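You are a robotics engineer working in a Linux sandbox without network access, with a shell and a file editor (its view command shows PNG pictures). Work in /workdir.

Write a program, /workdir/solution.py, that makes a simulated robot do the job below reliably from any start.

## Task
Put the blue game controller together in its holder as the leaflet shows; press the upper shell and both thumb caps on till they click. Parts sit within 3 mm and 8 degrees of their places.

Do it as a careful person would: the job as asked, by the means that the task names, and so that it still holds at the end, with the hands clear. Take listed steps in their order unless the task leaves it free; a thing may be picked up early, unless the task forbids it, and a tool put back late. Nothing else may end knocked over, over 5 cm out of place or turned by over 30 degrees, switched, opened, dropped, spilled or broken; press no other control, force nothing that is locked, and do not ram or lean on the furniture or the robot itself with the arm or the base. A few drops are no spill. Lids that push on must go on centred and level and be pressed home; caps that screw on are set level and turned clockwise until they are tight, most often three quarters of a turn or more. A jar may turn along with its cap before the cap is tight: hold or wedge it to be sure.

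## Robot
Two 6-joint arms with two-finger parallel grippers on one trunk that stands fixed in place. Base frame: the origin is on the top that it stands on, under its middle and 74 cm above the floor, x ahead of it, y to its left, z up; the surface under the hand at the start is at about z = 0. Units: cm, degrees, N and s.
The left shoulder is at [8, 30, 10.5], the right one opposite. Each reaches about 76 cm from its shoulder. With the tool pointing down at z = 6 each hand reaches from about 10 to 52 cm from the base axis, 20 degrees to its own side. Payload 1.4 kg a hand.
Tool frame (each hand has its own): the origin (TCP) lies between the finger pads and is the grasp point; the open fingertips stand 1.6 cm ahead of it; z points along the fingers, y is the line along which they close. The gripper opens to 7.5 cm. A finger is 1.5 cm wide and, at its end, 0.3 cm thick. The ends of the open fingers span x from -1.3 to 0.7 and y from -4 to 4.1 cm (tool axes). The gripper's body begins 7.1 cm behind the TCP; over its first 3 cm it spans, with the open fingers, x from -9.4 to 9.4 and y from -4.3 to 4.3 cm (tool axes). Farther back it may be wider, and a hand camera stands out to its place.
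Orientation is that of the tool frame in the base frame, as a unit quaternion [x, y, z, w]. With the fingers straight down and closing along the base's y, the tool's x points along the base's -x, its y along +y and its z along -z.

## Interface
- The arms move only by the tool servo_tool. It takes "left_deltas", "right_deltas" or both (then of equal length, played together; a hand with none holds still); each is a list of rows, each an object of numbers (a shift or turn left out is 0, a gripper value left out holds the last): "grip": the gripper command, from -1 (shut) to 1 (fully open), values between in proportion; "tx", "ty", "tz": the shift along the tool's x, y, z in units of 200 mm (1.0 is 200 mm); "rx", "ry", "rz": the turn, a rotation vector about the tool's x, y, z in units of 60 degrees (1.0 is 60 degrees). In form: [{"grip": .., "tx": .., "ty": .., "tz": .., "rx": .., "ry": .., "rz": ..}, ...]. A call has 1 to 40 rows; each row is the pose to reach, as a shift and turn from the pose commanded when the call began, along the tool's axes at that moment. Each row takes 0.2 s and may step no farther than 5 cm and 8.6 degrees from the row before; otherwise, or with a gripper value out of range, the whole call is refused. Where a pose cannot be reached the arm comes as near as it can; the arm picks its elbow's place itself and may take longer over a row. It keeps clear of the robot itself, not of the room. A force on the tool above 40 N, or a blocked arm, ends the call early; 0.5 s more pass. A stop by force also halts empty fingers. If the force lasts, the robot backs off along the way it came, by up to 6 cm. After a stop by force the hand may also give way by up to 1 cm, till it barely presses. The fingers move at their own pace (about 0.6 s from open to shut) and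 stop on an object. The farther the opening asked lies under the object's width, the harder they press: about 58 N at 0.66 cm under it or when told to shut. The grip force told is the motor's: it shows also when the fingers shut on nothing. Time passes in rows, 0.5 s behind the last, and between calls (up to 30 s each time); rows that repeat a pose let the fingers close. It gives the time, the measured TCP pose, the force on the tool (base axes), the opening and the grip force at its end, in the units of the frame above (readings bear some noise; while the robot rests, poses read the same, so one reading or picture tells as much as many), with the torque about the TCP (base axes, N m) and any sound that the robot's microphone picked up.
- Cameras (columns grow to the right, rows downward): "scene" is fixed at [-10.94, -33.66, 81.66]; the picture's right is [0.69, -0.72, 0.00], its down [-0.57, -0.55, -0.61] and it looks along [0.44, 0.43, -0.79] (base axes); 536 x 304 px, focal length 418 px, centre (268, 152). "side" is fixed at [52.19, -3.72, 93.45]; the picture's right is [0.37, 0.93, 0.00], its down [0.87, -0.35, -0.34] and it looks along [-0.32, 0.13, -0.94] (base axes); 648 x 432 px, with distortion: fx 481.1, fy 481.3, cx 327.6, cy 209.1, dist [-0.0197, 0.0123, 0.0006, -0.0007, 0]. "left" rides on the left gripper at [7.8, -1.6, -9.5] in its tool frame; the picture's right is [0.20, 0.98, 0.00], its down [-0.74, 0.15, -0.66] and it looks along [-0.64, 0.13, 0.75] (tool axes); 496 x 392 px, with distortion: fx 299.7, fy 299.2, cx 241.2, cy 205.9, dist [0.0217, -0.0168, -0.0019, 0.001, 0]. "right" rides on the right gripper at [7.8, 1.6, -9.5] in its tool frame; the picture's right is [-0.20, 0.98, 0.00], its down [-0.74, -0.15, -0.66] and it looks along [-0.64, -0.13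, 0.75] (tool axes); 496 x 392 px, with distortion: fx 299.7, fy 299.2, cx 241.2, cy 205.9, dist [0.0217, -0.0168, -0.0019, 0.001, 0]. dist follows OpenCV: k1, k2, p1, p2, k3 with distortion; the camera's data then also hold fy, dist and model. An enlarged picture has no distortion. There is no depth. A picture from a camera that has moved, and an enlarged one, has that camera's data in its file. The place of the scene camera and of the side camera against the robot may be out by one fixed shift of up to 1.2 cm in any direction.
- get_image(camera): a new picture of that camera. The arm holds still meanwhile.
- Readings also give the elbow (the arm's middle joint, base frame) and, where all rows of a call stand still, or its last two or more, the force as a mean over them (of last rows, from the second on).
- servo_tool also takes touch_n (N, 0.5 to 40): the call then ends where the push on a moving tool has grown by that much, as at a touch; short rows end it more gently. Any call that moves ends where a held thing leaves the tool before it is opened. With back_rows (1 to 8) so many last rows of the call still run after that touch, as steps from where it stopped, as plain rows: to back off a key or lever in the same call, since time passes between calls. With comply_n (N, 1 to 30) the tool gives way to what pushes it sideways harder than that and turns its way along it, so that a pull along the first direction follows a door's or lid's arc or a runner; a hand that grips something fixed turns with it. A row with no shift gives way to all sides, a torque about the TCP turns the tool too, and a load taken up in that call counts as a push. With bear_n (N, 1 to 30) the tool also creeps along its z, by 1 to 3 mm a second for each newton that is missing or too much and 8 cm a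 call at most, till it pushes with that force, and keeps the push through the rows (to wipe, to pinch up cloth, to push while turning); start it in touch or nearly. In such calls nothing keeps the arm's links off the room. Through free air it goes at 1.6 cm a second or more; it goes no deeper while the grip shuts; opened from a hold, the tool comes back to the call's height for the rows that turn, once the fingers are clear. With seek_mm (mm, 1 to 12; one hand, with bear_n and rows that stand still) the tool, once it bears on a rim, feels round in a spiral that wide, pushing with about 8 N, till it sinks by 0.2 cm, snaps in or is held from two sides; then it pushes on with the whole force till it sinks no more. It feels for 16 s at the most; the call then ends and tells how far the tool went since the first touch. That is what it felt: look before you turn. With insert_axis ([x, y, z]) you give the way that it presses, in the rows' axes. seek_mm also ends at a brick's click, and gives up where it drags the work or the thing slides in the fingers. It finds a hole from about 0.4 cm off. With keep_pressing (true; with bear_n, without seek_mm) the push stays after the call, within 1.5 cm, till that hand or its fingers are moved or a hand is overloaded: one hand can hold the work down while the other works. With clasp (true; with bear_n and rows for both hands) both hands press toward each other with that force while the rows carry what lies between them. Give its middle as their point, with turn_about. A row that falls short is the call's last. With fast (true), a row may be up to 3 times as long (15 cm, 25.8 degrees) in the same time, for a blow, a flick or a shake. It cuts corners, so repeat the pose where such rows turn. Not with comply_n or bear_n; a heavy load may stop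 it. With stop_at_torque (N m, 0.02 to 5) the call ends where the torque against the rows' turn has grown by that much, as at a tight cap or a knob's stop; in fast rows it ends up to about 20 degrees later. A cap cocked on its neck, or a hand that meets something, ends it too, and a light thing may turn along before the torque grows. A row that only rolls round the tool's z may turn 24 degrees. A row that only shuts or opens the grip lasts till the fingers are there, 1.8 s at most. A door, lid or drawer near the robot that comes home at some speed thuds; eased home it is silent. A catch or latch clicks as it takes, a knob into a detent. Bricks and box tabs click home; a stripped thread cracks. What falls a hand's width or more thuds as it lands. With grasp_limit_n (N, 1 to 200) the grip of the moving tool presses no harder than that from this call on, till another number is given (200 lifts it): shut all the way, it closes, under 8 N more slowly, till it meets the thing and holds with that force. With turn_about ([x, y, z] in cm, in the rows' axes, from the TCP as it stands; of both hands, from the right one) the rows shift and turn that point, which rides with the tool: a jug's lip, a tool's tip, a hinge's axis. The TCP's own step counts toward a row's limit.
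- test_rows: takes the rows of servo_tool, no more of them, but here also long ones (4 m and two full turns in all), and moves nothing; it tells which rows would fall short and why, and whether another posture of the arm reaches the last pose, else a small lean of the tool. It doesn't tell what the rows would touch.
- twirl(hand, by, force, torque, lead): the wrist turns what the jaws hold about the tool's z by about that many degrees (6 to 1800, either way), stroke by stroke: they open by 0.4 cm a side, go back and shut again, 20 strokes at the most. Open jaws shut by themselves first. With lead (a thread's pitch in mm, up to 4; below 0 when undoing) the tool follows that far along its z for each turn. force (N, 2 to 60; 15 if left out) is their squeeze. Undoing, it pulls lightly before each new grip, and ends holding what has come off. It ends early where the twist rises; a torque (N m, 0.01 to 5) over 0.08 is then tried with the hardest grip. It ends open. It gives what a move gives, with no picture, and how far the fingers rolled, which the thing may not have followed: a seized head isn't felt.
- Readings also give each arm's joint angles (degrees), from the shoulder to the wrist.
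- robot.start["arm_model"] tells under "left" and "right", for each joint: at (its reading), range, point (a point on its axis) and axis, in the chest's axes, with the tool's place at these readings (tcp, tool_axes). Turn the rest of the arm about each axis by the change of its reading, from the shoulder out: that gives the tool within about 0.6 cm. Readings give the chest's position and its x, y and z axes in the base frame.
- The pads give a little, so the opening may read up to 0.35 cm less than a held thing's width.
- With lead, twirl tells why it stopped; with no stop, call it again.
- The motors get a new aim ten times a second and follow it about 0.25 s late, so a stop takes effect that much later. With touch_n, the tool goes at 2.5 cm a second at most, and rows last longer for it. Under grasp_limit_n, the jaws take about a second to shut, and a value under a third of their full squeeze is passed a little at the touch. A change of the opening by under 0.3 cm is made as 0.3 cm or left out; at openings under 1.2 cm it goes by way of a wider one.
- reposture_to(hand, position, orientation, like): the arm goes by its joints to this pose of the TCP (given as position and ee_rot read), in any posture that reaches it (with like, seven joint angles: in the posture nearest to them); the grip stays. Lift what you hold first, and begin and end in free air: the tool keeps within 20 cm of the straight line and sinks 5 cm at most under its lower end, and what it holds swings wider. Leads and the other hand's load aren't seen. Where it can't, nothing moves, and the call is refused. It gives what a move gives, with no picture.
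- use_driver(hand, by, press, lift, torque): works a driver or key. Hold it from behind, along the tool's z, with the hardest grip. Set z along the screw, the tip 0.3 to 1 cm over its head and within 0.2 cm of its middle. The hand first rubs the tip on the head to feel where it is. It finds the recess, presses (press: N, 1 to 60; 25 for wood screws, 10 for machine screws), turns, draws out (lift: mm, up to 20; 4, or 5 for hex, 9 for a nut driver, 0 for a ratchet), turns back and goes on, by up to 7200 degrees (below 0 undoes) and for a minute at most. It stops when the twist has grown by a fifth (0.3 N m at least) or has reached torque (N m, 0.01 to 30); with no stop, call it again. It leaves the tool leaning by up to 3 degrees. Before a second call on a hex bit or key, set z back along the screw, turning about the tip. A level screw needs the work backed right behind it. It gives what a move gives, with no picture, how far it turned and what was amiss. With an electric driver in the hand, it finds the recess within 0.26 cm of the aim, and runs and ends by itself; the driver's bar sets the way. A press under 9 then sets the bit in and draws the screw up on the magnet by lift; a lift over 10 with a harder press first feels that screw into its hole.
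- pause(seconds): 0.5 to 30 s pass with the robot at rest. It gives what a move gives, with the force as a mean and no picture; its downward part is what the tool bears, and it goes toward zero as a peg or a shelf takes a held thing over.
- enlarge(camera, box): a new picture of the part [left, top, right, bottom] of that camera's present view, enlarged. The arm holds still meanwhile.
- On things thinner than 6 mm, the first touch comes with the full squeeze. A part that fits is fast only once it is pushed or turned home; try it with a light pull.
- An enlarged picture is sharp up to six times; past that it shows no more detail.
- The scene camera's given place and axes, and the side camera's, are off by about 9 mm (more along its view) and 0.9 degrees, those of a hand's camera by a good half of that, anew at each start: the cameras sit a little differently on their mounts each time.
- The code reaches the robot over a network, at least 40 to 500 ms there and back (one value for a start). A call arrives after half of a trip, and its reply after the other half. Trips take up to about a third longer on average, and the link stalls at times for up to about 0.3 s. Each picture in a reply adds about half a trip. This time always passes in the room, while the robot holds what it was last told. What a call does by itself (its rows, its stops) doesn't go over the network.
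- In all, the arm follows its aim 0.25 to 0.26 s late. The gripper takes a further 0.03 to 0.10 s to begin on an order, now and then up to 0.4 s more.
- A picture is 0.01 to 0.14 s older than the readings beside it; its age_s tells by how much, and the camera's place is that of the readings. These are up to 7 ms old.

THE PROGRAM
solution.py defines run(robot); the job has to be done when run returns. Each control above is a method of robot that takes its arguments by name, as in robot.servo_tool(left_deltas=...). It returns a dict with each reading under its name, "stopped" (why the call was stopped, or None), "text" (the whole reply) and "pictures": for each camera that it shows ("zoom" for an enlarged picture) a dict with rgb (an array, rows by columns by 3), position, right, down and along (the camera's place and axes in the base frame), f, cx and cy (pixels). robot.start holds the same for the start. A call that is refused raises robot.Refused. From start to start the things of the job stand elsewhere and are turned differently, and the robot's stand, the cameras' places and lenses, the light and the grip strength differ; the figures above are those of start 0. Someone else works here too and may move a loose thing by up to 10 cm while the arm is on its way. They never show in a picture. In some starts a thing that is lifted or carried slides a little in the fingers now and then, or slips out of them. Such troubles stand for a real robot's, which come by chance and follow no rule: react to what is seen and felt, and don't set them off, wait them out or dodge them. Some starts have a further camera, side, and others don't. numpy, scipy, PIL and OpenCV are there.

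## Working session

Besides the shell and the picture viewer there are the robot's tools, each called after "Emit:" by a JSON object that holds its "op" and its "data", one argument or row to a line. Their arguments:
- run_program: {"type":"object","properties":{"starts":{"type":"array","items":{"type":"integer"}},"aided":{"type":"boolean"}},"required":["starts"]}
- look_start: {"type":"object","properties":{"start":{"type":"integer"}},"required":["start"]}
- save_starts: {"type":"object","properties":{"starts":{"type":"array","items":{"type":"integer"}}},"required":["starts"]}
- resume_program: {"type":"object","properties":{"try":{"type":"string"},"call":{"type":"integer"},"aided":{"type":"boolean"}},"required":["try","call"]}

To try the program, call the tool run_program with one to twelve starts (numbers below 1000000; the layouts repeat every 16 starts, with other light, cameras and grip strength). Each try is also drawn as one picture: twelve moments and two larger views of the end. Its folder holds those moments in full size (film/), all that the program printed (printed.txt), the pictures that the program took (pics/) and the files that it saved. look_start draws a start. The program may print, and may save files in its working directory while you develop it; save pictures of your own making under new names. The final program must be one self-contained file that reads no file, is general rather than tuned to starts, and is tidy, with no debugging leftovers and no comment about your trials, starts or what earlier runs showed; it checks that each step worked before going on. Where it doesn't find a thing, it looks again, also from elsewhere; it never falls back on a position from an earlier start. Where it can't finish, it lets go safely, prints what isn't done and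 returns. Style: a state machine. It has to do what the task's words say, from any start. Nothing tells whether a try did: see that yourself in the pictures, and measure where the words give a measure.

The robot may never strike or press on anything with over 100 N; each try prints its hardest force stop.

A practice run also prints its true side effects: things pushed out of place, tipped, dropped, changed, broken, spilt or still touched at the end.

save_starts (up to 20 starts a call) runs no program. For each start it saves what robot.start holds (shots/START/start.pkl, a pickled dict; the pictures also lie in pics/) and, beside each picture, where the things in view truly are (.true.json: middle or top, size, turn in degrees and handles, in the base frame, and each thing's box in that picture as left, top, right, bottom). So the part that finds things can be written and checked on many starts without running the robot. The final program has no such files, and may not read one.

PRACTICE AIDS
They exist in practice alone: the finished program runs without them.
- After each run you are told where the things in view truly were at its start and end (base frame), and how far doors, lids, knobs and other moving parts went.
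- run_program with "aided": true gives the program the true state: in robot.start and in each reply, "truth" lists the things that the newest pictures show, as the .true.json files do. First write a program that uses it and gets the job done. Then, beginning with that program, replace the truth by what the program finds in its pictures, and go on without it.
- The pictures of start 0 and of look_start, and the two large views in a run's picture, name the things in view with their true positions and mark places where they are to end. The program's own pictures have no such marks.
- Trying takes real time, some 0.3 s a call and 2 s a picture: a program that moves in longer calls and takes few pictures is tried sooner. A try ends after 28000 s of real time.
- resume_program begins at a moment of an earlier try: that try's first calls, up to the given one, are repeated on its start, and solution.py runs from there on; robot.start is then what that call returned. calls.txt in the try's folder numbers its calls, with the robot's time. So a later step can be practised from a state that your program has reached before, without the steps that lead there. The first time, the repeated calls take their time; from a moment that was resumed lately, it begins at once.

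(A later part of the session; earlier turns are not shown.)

Emit:
{"op": "run_program", "data": {
  "starts": [128,129,130,131,132,133,134,135,136,137,138,139]
}}

```text
start 128: the program ran to its end; ended at 693 s after 699 calls; force stops 0; side effects: none; picture: runs/056_start128/film.png
truly, at the start (base frame, cm): red rumble motor middle [34.8, 17.3, 1.2], turned -2.0 degrees; yellow rumble motor middle [11.7, 13.7, 1.2], turned -55.0 degrees; battery pack middle [35.9, 5.2, 0.6], turned -165.0 degrees; controller board middle [26.3, 35.8, 1.1], turned -5.0 degrees; cross key middle [44.2, -16.1, 0.9], turned -142.0 degrees; orange key row middle [17.3, 4.2, 0.9], turned 3.0 degrees; upper controller shell middle [23.8, -11.8, 1.0], turned -80.0 degrees; thumb cap middle [39.9, 20.4, 0.9], turned -136.0 degrees; thumb cap middle [30.4, 24.6, 0.9], turned -95.0 degrees; small board rest middle [36.5, 31.0, 0.7], turned -90.0 degrees; keypad board middle [37.0, -35.0, 2.4], turned -90.0 degrees; long board rest middle [37.0, -35.0, 0.7], turned -90.0 degrees; key switch middle [22.8, -30.5, 0.8], turned -90.0 degrees; key switch middle [23.2, -25.5, 0.8], turned -90.0 degrees; key switch middle [23.2, -35.5, 0.8], turned -90.0 degrees; leaflet middle [53.6, 12.0, 13.3], turned -90.0 degrees
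truly, at the end (base frame, cm): red rumble motor middle [24.3, 18.0, 2.1], turned 11.0 degrees; yellow rumble motor middle [24.3, 6.1, 2.1], turned -71.0 degrees; battery pack middle [28.5, 12.1, 1.5], turned 90.0 degrees; controller board middle [28.5, 12.1, 3.2], turned -89.0 degrees; cross key middle [27.7, 12.1, 3.2], turned 1.0 degrees; orange key row middle [29.9, 12.1, 3.2], turned -89.0 degrees; upper controller shell middle [26.8, 12.1, 2.8], turned -90.0 degrees; thumb cap middle [28.5, 7.1, 4.3], turned -46.0 degrees; thumb cap middle [28.4, 17.1, 4.3], turned -93.0 degrees; small board rest middle [36.5, 31.0, 0.7], turned -90.0 degrees; keypad board middle [37.0, -35.0, 2.4], turned -90.0 degrees; long board rest middle [37.0, -35.0, 0.7], turned -90.0 degrees; key switch middle [22.8, -30.5, 0.8], turned -90.0 degrees; key switch middle [23.2, -25.5, 0.8], turned -90.0 degrees; key switch middle [23.2, -35.5, 0.8], turned -90.0 degrees; leaflet middle [53.6, 12.0, 13.3], turned -90.0 degrees
battery: the battery isn't where it was seen
upper shell: stopped in row 5 (right hand): the held thing left the tool; the commanded pose is now the measured one
upper shell: slipped out of the fingers
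the controller is assembled

start 129: the program ran to its end; ended at 784 s after 507 calls; force stops 0; side effects: none; picture: runs/056_start129/film.png
truly, at the start (base frame, cm): red rumble motor middle [28.3, 14.8, 1.2], turned -44.0 degrees; yellow rumble motor middle [32.1, 48.1, 1.2], turned 52.0 degrees; battery pack middle [23.5, 31.6, 0.6], turned -59.0 degrees; controller board middle [23.1, 46.5, 1.1], turned 66.0 degrees; cross key middle [39.4, 4.2, 0.9], turned -119.0 degrees; orange key row middle [27.8, -6.2, 0.9], turned 145.0 degrees; upper controller shell middle [19.5, 6.9, 1.0], turned -86.0 degrees; thumb cap middle [45.1, 13.2, 0.9], turned -7.0 degrees; thumb cap middle [48.4, 20.9, 0.9], turned -16.0 degrees; keypad board middle [47.0, -25.0, 2.4], turned -90.0 degrees; lower controller shell middle [36.8, 22.0, 1.7], turned -90.0 degrees; key switch middle [33.2, -25.5, 0.8], turned -90.0 degrees; long board rest middle [47.0, -25.0, 0.7], turned -90.0 degrees; keypad case middle [36.2, -40.0, 1.0], turned -90.0 degrees; key switch middle [32.8, -20.5, 0.8], turned -90.0 degrees; small board rest middle [46.5, 41.0, 0.7], turned -90.0 degrees
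truly, at the end (base frame, cm): red rumble motor middle [34.3, 27.9, 2.1], turned -10.0 degrees; yellow rumble motor middle [34.4, 16.0, 2.1], turned 51.0 degrees; battery pack middle [38.6, 22.1, 1.5], turned -89.0 degrees; controller board middle [38.5, 22.0, 3.2], turned -90.0 degrees; cross key middle [37.6, 22.0, 3.2], turned 0.0 degrees; orange key row middle [39.9, 22.0, 3.2], turned 90.0 degrees; upper controller shell middle [36.8, 22.0, 2.8], turned -90.0 degrees; thumb cap middle [38.5, 27.0, 4.3], turned 126.0 degrees; thumb cap middle [38.5, 17.0, 4.3], turned 74.0 degrees; keypad board middle [47.0, -25.0, 2.4], turned -90.0 degrees; lower controller shell middle [36.8, 22.0, 1.7], turned -90.0 degrees; key switch middle [33.2, -25.5, 0.8], turned -90.0 degrees; long board rest middle [47.0, -25.0, 0.7], turned -90.0 degrees; keypad case middle [36.2, -40.0, 1.0], turned -90.0 degrees; key switch middle [32.8, -20.5, 0.8], turned -90.0 degrees; small board rest middle [46.5, 41.0, 0.7], turned -90.0 degrees
the controller is assembled

start 130: the program ran to its end; ended at 691 s after 585 calls; force stops 0; side effects: none; picture: runs/056_start130/film.png
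truly, at the start (base frame, cm): red rumble motor middle [23.5, 9.4, 1.2], turned -37.0 degrees; yellow rumble motor middle [25.0, 32.5, 1.2], turned -89.0 degrees; battery pack middle [19.9, 22.9, 0.6], turned -139.0 degrees; controller board middle [39.6, 34.1, 2.3], turned -41.0 degrees; cross key middle [9.8, 9.2, 0.9], turned -68.0 degrees; orange key row middle [19.5, -15.7, 0.9], turned 168.0 degrees; upper controller shell middle [31.6, -10.4, 1.0], turned -72.0 degrees; thumb cap middle [18.0, -8.5, 0.9], turned -147.0 degrees; thumb cap middle [20.3, 15.4, 0.9], turned -114.0 degrees; small board rest middle [39.8, 28.8, 0.7], turned -109.0 degrees; keypad board middle [42.0, -35.0, 2.4], turned -90.0 degrees; lower controller shell middle [31.8, 12.0, 1.7], turned -90.0 degrees; keypad case middle [31.2, -50.0, 1.0], turned -90.0 degrees; leaflet middle [58.6, 12.0, 13.3], turned -90.0 degrees; leaflet middle [58.6, -50.0, 13.3], turned -90.0 degrees; thumb cap rest middle [44.0, -5.0, 0.7], turned -90.0 degrees
truly, at the end (base frame, cm): red rumble motor middle [29.2, 18.0, 2.1], turned -39.0 degrees; yellow rumble motor middle [29.3, 6.1, 2.1], turned -176.0 degrees; battery pack middle [33.5, 12.1, 1.5], turned 91.0 degrees; controller board middle [33.5, 12.0, 3.2], turned -90.0 degrees; cross key middle [32.7, 12.1, 3.2], turned 0.0 degrees; orange key row middle [34.9, 12.0, 3.2], turned -90.0 degrees; upper controller shell middle [31.8, 12.1, 2.8], turned -90.0 degrees; thumb cap middle [33.5, 17.0, 4.3], turned 165.0 degrees; thumb cap middle [33.5, 7.0, 4.3], turned -100.0 degrees; small board rest middle [39.8, 28.8, 0.7], turned -110.0 degrees; keypad board middle [42.0, -35.0, 2.4], turned -90.0 degrees; lower controller shell middle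 [31.8, 12.1, 1.7], turned -90.0 degrees; keypad case middle [31.2, -50.0, 1.0], turned -90.0 degrees; leaflet middle [58.6, 12.0, 13.3], turned -90.0 degrees; thumb cap rest middle [44.0, -5.0, 0.7], turned -90.0 degrees; leaflet middle [58.6, -50.0, 13.3], turned -90.0 degrees
yellow motor: the yellow motor isn't where it was seen
the controller is assembled

start 131: the program ran to its end; ended at 786 s after 629 calls; force stops 0; side effects: none; picture: runs/056_start131/film.png
truly, at the start (base frame, cm): red rumble motor middle [44.0, 24.4, 1.2], turned -179.0 degrees; yellow rumble motor middle [19.0, 31.0, 1.2], turned -131.0 degrees; battery pack middle [22.8, 37.6, 0.6], turned 142.0 degrees; controller board middle [38.4, 38.6, 1.1], turned -171.0 degrees; cross key middle [32.4, 9.0, 0.9], turned -158.0 degrees; orange key row middle [28.2, 29.0, 0.9], turned 64.0 degrees; upper controller shell middle [36.0, -5.1, 1.0], turned 149.0 degrees; thumb cap middle [22.6, 13.1, 0.9], turned 42.0 degrees; thumb cap middle [22.4, 21.5, 0.9], turned -176.0 degrees; lower controller shell middle [36.8, 22.0, 1.7], turned -90.0 degrees; small board rest middle [45.5, 34.5, 0.7], turned -101.0 degrees; keypad board middle [47.0, -25.0, 2.4], turned -90.0 degrees; key switch middle [33.2, -25.5, 0.8], turned -90.0 degrees; long board rest middle [47.0, -25.0, 0.7], turned -90.0 degrees; keypad case middle [36.2, -40.0, 1.0], turned -90.0 degrees; key switch middle [32.8, -20.5, 0.8], turned -90.0 degrees
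truly, at the end (base frame, cm): red rumble motor middle [34.4, 27.9, 2.1], turned 180.0 degrees; yellow rumble motor middle [34.3, 16.1, 2.1], turned 155.0 degrees; battery pack middle [38.5, 21.9, 1.5], turned 90.0 degrees; controller board middle [38.5, 21.9, 3.2], turned -90.0 degrees; cross key middle [37.7, 21.9, 3.2], turned -89.0 degrees; orange key row middle [39.9, 21.9, 3.2], turned 90.0 degrees; upper controller shell middle [36.8, 21.9, 2.8], turned -90.0 degrees; thumb cap middle [38.5, 26.9, 4.3], turned 86.0 degrees; thumb cap middle [38.5, 16.9, 4.3], turned -163.0 degrees; lower controller shell middle [36.8, 21.9, 1.7], turned -90.0 degrees; small board rest middle [45.5, 34.5, 0.7], turned -101.0 degrees; keypad board middle [47.0, -25.0, 2.4], turned -90.0 degrees; key switch middle [33.2, -25.5, 0.8], turned -90.0 degrees; long board rest middle [47.0, -25.0, 0.7], turned -90.0 degrees; keypad case middle [36.2, -40.0, 1.0], turned -90.0 degrees; key switch middle [32.8, -20.5, 0.8], turned -90.0 degrees
red motor: it has shifted in the fingers
the controller is assembled

start 132: the program ran to its end; ended at 1103 s after 735 calls; force stops 1, the hardest at 40 N; side effects: none; picture: runs/056_start132/film.png
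truly, at the start (base frame, cm): red rumble motor middle [39.0, 39.5, 1.2], turned 83.0 degrees; yellow rumble motor middle [21.1, 39.5, 1.2], turned -130.0 degrees; battery pack middle [34.8, 30.7, 0.6], turned -79.0 degrees; controller board middle [36.0, 30.3, 2.2], turned 178.0 degrees; cross key middle [34.5, -3.1, 0.9], turned -56.0 degrees; orange key row middle [27.1, -5.9, 0.9], turned -124.0 degrees; upper controller shell middle [19.7, 13.4, 1.0], turned -172.0 degrees; thumb cap middle [48.1, 7.7, 0.9], turned -91.0 degrees; thumb cap middle [48.7, 20.3, 0.9], turned 156.0 degrees; small board rest middle [46.5, 31.0, 0.7], turned -90.0 degrees; keypad board middle [47.0, -35.0, 2.4], turned -90.0 degrees; key switch middle [33.2, -35.5, 0.8], turned -90.0 degrees; long board rest middle [47.0, -35.0, 0.7], turned -90.0 degrees; lower controller shell middle [36.8, 12.0, 1.7], turned -90.0 degrees; keypad case middle [36.2, -50.0, 1.0], turned -90.0 degrees; leaflet middle [62.6, 15.8, 13.3], turned -89.0 degrees
truly, at the end (base frame, cm): red rumble motor middle [34.3, 17.9, 2.1], turned 70.0 degrees; yellow rumble motor middle [34.2, 6.0, 2.1], turned 174.0 degrees; battery pack middle [38.4, 11.9, 1.5], turned -91.0 degrees; controller board middle [38.5, 11.9, 3.2], turned -91.0 degrees; cross key middle [37.7, 11.9, 3.2], turned 89.0 degrees; orange key row middle [39.9, 11.9, 3.2], turned 89.0 degrees; upper controller shell middle [36.7, 11.9, 2.8], turned -90.0 degrees; thumb cap middle [38.6, 16.9, 4.3], turned -134.0 degrees; thumb cap middle [38.4, 6.9, 4.3], turned -84.0 degrees; key switch middle [32.8, -30.5, 0.8], turned -90.0 degrees; small board rest middle [46.5, 31.0, 0.7], turned -90.0 degrees; key switch middle [33.2, -35.5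, 0.8], turned -90.0 degrees; keypad board middle [47.0, -35.0, 2.4], turned -90.0 degrees; long board rest middle [47.0, -35.0, 0.7], turned -90.0 degrees; lower controller shell middle [36.7, 11.9, 1.7], turned -90.0 degrees; keypad case middle [36.2, -50.0, 1.0], turned -90.0 degrees
battery: stopped in row 2 (left hand): the force on the tool passed its limit at 40 N (the readings are from after the stop); the commanded pose is now the measured one
the controller is assembled

start 133: the program ran to its end; ended at 657 s after 663 calls; force stops 0; side effects: none; picture: runs/056_start133/film.png
truly, at the start (base frame, cm): red rumble motor middle [12.6, -0.5, 1.2], turned 64.0 degrees; yellow rumble motor middle [25.0, 39.2, 1.2], turned -55.0 degrees; battery pack middle [23.4, 5.5, 0.6], turned 101.0 degrees; controller board middle [44.3, 36.4, 2.0], turned 112.0 degrees; cross key middle [24.7, 17.8, 0.9], turned 168.0 degrees; orange key row middle [59.8, -13.0, 0.9], turned -153.0 degrees; upper controller shell middle [32.6, -8.7, 1.0], turned -107.0 degrees; thumb cap middle [47.0, 5.5, 0.9], turned 83.0 degrees; thumb cap middle [15.6, 7.7, 0.9], turned 145.0 degrees; small board rest middle [44.7, 28.6, 0.7], turned -102.0 degrees; key switch middle [32.8, -30.5, 0.8], turned -90.0 degrees; keypad board middle [47.0, -35.0, 2.4], turned -90.0 degrees; key switch middle [33.2, -25.5, 0.8], turned -90.0 degrees; key switch middle [33.2, -35.5, 0.8], turned -90.0 degrees; key switch middle [27.4, -30.5, 0.8], turned -90.0 degrees; key switch middle [27.0, -25.5, 0.8], turned -90.0 degrees
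truly, at the end (base frame, cm): red rumble motor middle [34.2, 17.9, 2.1], turned 93.0 degrees; yellow rumble motor middle [34.2, 6.0, 2.1], turned -70.0 degrees; battery pack middle [38.4, 11.9, 1.5], turned 90.0 degrees; controller board middle [38.4, 11.9, 3.2], turned -91.0 degrees; cross key middle [37.6, 11.9, 3.2], turned 180.0 degrees; orange key row middle [39.9, 11.9, 3.2], turned -91.0 degrees; upper controller shell middle [36.7, 11.9, 2.8], turned -90.0 degrees; thumb cap middle [38.5, 16.9, 4.3], turned 82.0 degrees; thumb cap middle [38.4, 6.9, 4.3], turned -155.0 degrees; small board rest middle [44.7, 28.6, 0.7], turned -102.0 degrees; keypad board middle [47.0, -35.0, 2.4], turned -90.0 degrees; key switch middle [33.2, -25.5, 0.8], turned -90.0 degrees; key switch middle [32.8, -30.5, 0.8], turned -90.0 degrees; key switch middle [33.2, -35.5, 0.8], turned -90.0 degrees; key switch middle [27.4, -30.5, 0.8], turned -90.0 degrees; key switch middle [27.0, -25.5, 0.8], turned -90.0 degrees
the controller is assembled

start 134: the program ran to its end; ended at 701 s after 647 calls; force stops 0; side effects: none; picture: runs/056_start134/film.png
truly, at the start (base frame, cm): red rumble motor middle [42.4, -2.8, 1.2], turned 23.0 degrees; yellow rumble motor middle [18.1, 19.4, 1.2], turned 71.0 degrees; battery pack middle [36.7, 25.6, 0.6], turned 65.0 degrees; controller board middle [21.2, 9.1, 1.1], turned 73.0 degrees; cross key middle [13.9, 7.4, 0.9], turned 14.0 degrees; orange key row middle [29.2, -12.9, 0.9], turned 34.0 degrees; upper controller shell middle [40.5, -13.9, 1.0], turned -94.0 degrees; thumb cap middle [27.0, -2.1, 0.9], turned 95.0 degrees; thumb cap middle [49.0, 16.3, 0.9], turned -34.0 degrees; small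 board rest middle [46.5, 31.0, 0.7], turned -90.0 degrees; key switch middle [32.8, -30.5, 0.8], turned -90.0 degrees; key switch middle [33.2, -25.5, 0.8], turned -90.0 degrees; keypad board middle [47.0, -35.0, 2.4], turned -90.0 degrees; key switch middle [33.2, -35.5, 0.8], turned -90.0 degrees; long board rest middle [47.0, -35.0, 0.7], turned -90.0 degrees; key switch middle [27.4, -30.5, 0.8], turned -90.0 degrees
truly, at the end (base frame, cm): red rumble motor middle [34.2, 17.9, 2.1], turned 100.0 degrees; yellow rumble motor middle [34.3, 6.1, 2.1], turned 55.0 degrees; battery pack middle [38.6, 12.0, 1.5], turned 90.0 degrees; controller board middle [38.5, 12.0, 3.2], turned -91.0 degrees; cross key middle [37.7, 12.0, 3.2], turned 89.0 degrees; orange key row middle [39.9, 11.9, 3.2], turned 89.0 degrees; upper controller shell middle [36.8, 12.0, 2.8], turned -90.0 degrees; thumb cap middle [38.6, 17.0, 4.3], turned 125.0 degrees; thumb cap middle [38.5, 7.0, 4.3], turned 82.0 degrees; small board rest middle [46.5, 31.0, 0.7], turned -90.0 degrees; key switch middle [32.8, -30.5, 0.8], turned -90.0 degrees; keypad board middle [47.0, -35.0, 2.4], turned -90.0 degrees; key switch middle [33.2, -25.5, 0.8], turned -90.0 degrees; key switch middle [33.2, -35.5, 0.8], turned -90.0 degrees; long board rest middle [47.0, -35.0, 0.7], turned -90.0 degrees; key switch middle [27.4, -30.5, 0.8], turned -90.0 degrees
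board: stopped in row 4 (left hand): the held thing left the tool; the commanded pose is now the measured one
board: slipped out of the fingers
the controller is assembled

start 135: the program ran to its end; ended at 995 s after 667 calls; force stops 0; side effects: none; picture: runs/056_start135/film.png
truly, at the start (base frame, cm): red rumble motor middle [16.6, 0.3, 1.2], turned 105.0 degrees; yellow rumble motor middle [45.6, 20.8, 1.2], turned 177.0 degrees; battery pack middle [30.4, 39.7, 0.6], turned -94.0 degrees; controller board middle [18.3, 30.5, 1.1], turned -88.0 degrees; cross key middle [13.1, 24.4, 0.9], turned -93.0 degrees; orange key row middle [28.1, 10.0, 0.9], turned -105.0 degrees; upper controller shell middle [35.4, -6.4, 1.0], turned -86.0 degrees; thumb cap middle [37.1, -23.3, 0.9], turned -83.0 degrees; thumb cap middle [23.3, -9.0, 0.9], turned 172.0 degrees; small board rest middle [46.5, 31.0, 0.7], turned -90.0 degrees; key switch middle [32.8, -30.5, 0.8], turned -90.0 degrees; keypad board middle [47.0, -35.0, 2.4], turned -90.0 degrees; key switch middle [33.2, -25.5, 0.8], turned -90.0 degrees; key switch middle [33.2, -35.5, 0.8], turned -90.0 degrees; long board rest middle [47.0, -35.0, 0.7], turned -90.0 degrees; key switch middle [27.4, -30.5, 0.8], turned -90.0 degrees
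truly, at the end (base frame, cm): red rumble motor middle [34.3, 18.0, 2.1], turned 146.0 degrees; yellow rumble motor middle [34.3, 6.1, 2.1], turned -135.0 degrees; battery pack middle [38.6, 12.1, 1.5], turned 90.0 degrees; controller board middle [38.5, 12.0, 3.2], turned -91.0 degrees; cross key middle [37.8, 12.0, 3.2], turned 0.0 degrees; orange key row middle [39.9, 12.0, 3.2], turned -91.0 degrees; upper controller shell middle [36.8, 12.0, 2.8], turned -90.0 degrees; thumb cap middle [38.5, 7.0, 4.3], turned 52.0 degrees; thumb cap middle [38.6, 17.0, 4.3], turned 124.0 degrees; small board rest middle [46.5, 31.0, 0.7], turned -90.0 degrees; key switch middle [32.8, -30.5, 0.8], turned -90.0 degrees; key switch middle [33.2, -25.5, 0.8], turned -90.0 degrees; keypad board middle [47.0, -35.0, 2.4], turned -90.0 degrees; key switch middle [33.2, -35.5, 0.8], turned -90.0 degrees; long board rest middle [47.0, -35.0, 0.7], turned -90.0 degrees; key switch middle [27.4, -30.5, 0.8], turned -90.0 degrees
the controller is assembled

start 136: the program ran to its end; ended at 613 s after 553 calls; force stops 0; side effects: none; picture: runs/056_start136/film.png
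truly, at the start (base frame, cm): red rumble motor middle [31.7, 0.2, 1.2], turned 5.0 degrees; yellow rumble motor middle [26.0, 32.3, 1.2], turned -80.0 degrees; battery pack middle [34.9, 25.9, 0.6], turned 16.0 degrees; controller board middle [15.0, 24.5, 1.1], turned 93.0 degrees; cross key middle [16.0, 6.4, 0.9], turned -84.0 degrees; orange key row middle [13.9, -9.3, 0.9], turned 161.0 degrees; upper controller shell middle [33.2, -17.4, 1.0], turned -5.0 degrees; thumb cap middle [45.5, 5.5, 0.9], turned -147.0 degrees; thumb cap middle [44.0, 11.3, 0.9], turned -25.0 degrees; small board rest middle [41.5, 31.0, 0.7], turned -90.0 degrees; keypad board middle [42.0, -35.0, 2.4], turned -90.0 degrees; long board rest middle [42.0, -35.0, 0.7], turned -90.0 degrees; key switch middle [27.8, -30.5, 0.8], turned -90.0 degrees; key switch middle [28.2, -25.5, 0.8], turned -90.0 degrees; key switch middle [28.2, -35.5, 0.8], turned -90.0 degrees; key switch middle [22.4, -30.5, 0.8], turned -90.0 degrees
truly, at the end (base frame, cm): red rumble motor middle [29.3, 18.0, 2.1], turned 80.0 degrees; yellow rumble motor middle [29.3, 6.1, 2.1], turned -140.0 degrees; battery pack middle [33.5, 12.1, 1.5], turned -90.0 degrees; controller board middle [33.5, 12.0, 3.2], turned -91.0 degrees; cross key middle [32.7, 12.1, 3.2], turned -1.0 degrees; orange key row middle [35.0, 12.0, 3.2], turned -91.0 degrees; upper controller shell middle [31.8, 12.1, 2.8], turned -90.0 degrees; thumb cap middle [33.6, 17.0, 4.3], turned -43.0 degrees; thumb cap middle [33.4, 7.0, 4.3], turned 51.0 degrees; small board rest middle [41.5, 31.0, 0.7], turned -90.0 degrees; keypad board middle [42.0, -35.0, 2.4], turned -90.0 degrees; long board rest middle [42.0, -35.0, 0.7], turned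 -90.0 degrees; key switch middle [27.8, -30.5, 0.8], turned -90.0 degrees; key switch middle [28.2, -25.5, 0.8], turned -90.0 degrees; key switch middle [28.2, -35.5, 0.8], turned -90.0 degrees; key switch middle [22.4, -30.5, 0.8], turned -90.0 degrees
the controller is assembled

start 137: the program ran to its end; ended at 519 s after 540 calls; force stops 0; side effects: none; picture: runs/056_start137/film.png
truly, at the start (base frame, cm): red rumble motor middle [38.8, 36.4, 1.2], turned 155.0 degrees; yellow rumble motor middle [49.4, 15.3, 1.2], turned -8.0 degrees; battery pack middle [46.4, 25.4, 0.6], turned 115.0 degrees; controller board middle [20.9, 25.8, 1.1], turned -4.0 degrees; cross key middle [38.9, 29.6, 0.9], turned -44.0 degrees; orange key row middle [11.5, 5.1, 0.9], turned 11.0 degrees; upper controller shell middle [34.2, -4.0, 1.0], turned 31.0 degrees; thumb cap middle [46.9, -11.2, 0.9], turned 75.0 degrees; thumb cap middle [24.7, 18.3, 0.9], turned -88.0 degrees; keypad board middle [47.0, -30.0, 2.4], turned -90.0 degrees; key switch middle [33.2, -30.5, 0.8], turned -90.0 degrees; long board rest middle [47.0, -30.0, 0.7], turned -90.0 degrees; key switch middle [32.8, -25.5, 0.8], turned -90.0 degrees; small board rest middle [46.5, 36.0, 0.7], turned -90.0 degrees; lower controller shell middle [36.8, 17.0, 1.7], turned -90.0 degrees; key switch middle [27.0, -30.5, 0.8], turned -90.0 degrees
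truly, at the end (base frame, cm): red rumble motor middle [34.3, 23.0, 2.1], turned 113.0 degrees; yellow rumble motor middle [34.4, 11.1, 2.1], turned 81.0 degrees; battery pack middle [38.6, 17.1, 1.5], turned 90.0 degrees; controller board middle [38.5, 17.1, 3.2], turned -91.0 degrees; cross key middle [37.7, 17.1, 3.2], turned -1.0 degrees; orange key row middle [39.9, 17.0, 3.2], turned 90.0 degrees; upper controller shell middle [36.8, 17.1, 2.8], turned -90.0 degrees; thumb cap middle [38.5, 12.1, 4.3], turned 164.0 degrees; thumb cap middle [38.6, 22.1, 4.3], turned -57.0 degrees; keypad board middle [47.0, -30.0, 2.4], turned -90.0 degrees; key switch middle [33.2, -30.5, 0.8], turned -90.0 degrees; key switch middle [32.8, -25.5, 0.8], turned -90.0 degrees; long board rest middle [47.0, -30.0, 0.7], turned -90.0 degrees; small board rest middle [46.5, 36.0, 0.7], turned -90.0 degrees; lower controller shell middle [36.8, 17.1, 1.7], turned -90.0 degrees; key switch middle [27.0, -30.5, 0.8], turned -90.0 degrees
the controller is assembled

start 138: the program ran to its end; ended at 833 s after 593 calls; force stops 0; side effects: none; picture: runs/056_start138/film.png
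truly, at the start (base frame, cm): red rumble motor middle [18.4, -0.4, 1.2], turned 168.0 degrees; yellow rumble motor middle [41.9, 26.0, 1.2], turned 65.0 degrees; battery pack middle [16.9, 14.2, 0.6], turned -94.0 degrees; controller board middle [54.5, 40.7, 1.1], turned 159.0 degrees; cross key middle [25.1, -4.7, 0.9], turned 128.0 degrees; orange key row middle [44.7, 4.5, 0.9], turned -128.0 degrees; upper controller shell middle [35.8, -9.6, 1.0], turned -99.0 degrees; thumb cap middle [20.7, 21.2, 0.9], turned 47.0 degrees; thumb cap middle [45.7, -1.4, 0.9], turned 115.0 degrees; key switch middle [32.8, -30.5, 0.8], turned -90.0 degrees; keypad board middle [47.0, -35.0, 2.4], turned -90.0 degrees; key switch middle [33.2, -25.5, 0.8], turned -90.0 degrees; key switch middle [33.2, -35.5, 0.8], turned -90.0 degrees; small board rest middle [49.5, 33.1, 0.7], turned -89.0 degrees; key switch middle [27.4, -30.5, 0.8], turned -90.0 degrees; key switch middle [27.0, -25.5, 0.8], turned -90.0 degrees
truly, at the end (base frame, cm): red rumble motor middle [34.3, 17.9, 2.1], turned -163.0 degrees; yellow rumble motor middle [34.2, 6.0, 2.1], turned 35.0 degrees; battery pack middle [38.4, 11.9, 1.5], turned -90.0 degrees; controller board middle [38.4, 11.9, 3.2], turned -90.0 degrees; cross key middle [37.7, 11.9, 3.2], turned -180.0 degrees; orange key row middle [39.9, 11.9, 3.2], turned -90.0 degrees; upper controller shell middle [36.7, 11.9, 2.8], turned -90.0 degrees; thumb cap middle [38.4, 6.9, 4.3], turned 63.0 degrees; thumb cap middle [38.5, 16.9, 4.3], turned 87.0 degrees; key switch middle [33.2, -25.5, 0.8], turned -90.0 degrees; keypad board middle [47.0, -35.0, 2.4], turned -90.0 degrees; key switch middle [33.2, -35.5, 0.8], turned -90.0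 degrees; long board rest middle [47.0, -35.0, 0.7], turned -90.0 degrees; small board rest middle [49.5, 33.1, 0.7], turned -89.0 degrees; key switch middle [27.4, -30.5, 0.8], turned -90.0 degrees; key switch middle [27.0, -25.5, 0.8], turned -90.0 degrees
the controller is assembled

start 139: the program ran to its end; ended at 584 s after 563 calls; force stops 0; side effects: none; picture: runs/056_start139/film.png
truly, at the start (base frame, cm): red rumble motor middle [13.5, 57.3, 1.2], turned -106.0 degrees; yellow rumble motor middle [38.7, 54.0, 1.2], turned 92.0 degrees; battery pack middle [21.2, 47.1, 0.6], turned -157.0 degrees; controller board middle [33.4, 65.6, 1.1], turned -143.0 degrees; cross key middle [27.4, 34.0, 0.9], turned 126.0 degrees; orange key row middle [17.7, 20.7, 0.9], turned 35.0 degrees; upper controller shell middle [36.4, 18.0, 1.0], turned 150.0 degrees; thumb cap middle [49.8, 46.8, 0.9], turned 6.0 degrees; thumb cap middle [17.9, 37.5, 0.9], turned -47.0 degrees; keypad case middle [36.2, -20.0, 1.0], turned -90.0 degrees; keypad battery middle [46.5, -43.5, 0.5], turned -90.0 degrees; keypad cover middle [27.0, -20.0, 0.6], turned -90.0 degrees; small board rest middle [40.3, 62.3, 0.7], turned -72.0 degrees; leaflet middle [63.6, -20.0, 13.3], turned -90.0 degrees; key switch middle [33.2, -5.5, 0.8], turned -90.0 degrees; keypad board middle [47.0, -5.0, 2.4], turned -90.0 degrees
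truly, at the end (base frame, cm): red rumble motor middle [34.3, 47.9, 2.1], turned -150.0 degrees; yellow rumble motor middle [34.4, 36.1, 2.1], turned 3.0 degrees; battery pack middle [38.5, 42.1, 1.5], turned 90.0 degrees; controller board middle [38.5, 42.0, 3.2], turned -90.0 degrees; cross key middle [37.7, 42.0, 3.2], turned 89.0 degrees; orange key row middle [39.9, 42.0, 3.2], turned 90.0 degrees; upper controller shell middle [36.8, 42.0, 2.8], turned -90.0 degrees; thumb cap middle [38.5, 47.0, 4.3], turned 65.0 degrees; thumb cap middle [38.5, 37.0, 4.3], turned -121.0 degrees; keypad case middle [36.2, -20.0, 1.0], turned -90.0 degrees; keypad battery middle [46.5, -43.5, 0.5], turned -90.0 degrees; keypad cover middle [27.0, -20.0, 0.6], turned -90.0 degrees; small board rest middle [40.3, 62.3, 0.7], turned -72.0 degrees; leaflet middle [63.6, -20.0, 13.3], turned -90.0 degrees; key switch middle [33.2, -5.5, 0.8], turned -90.0 degrees; keypad board middle [47.0, -5.0, 2.4], turned -90.0 degrees
the controller is assembled
```

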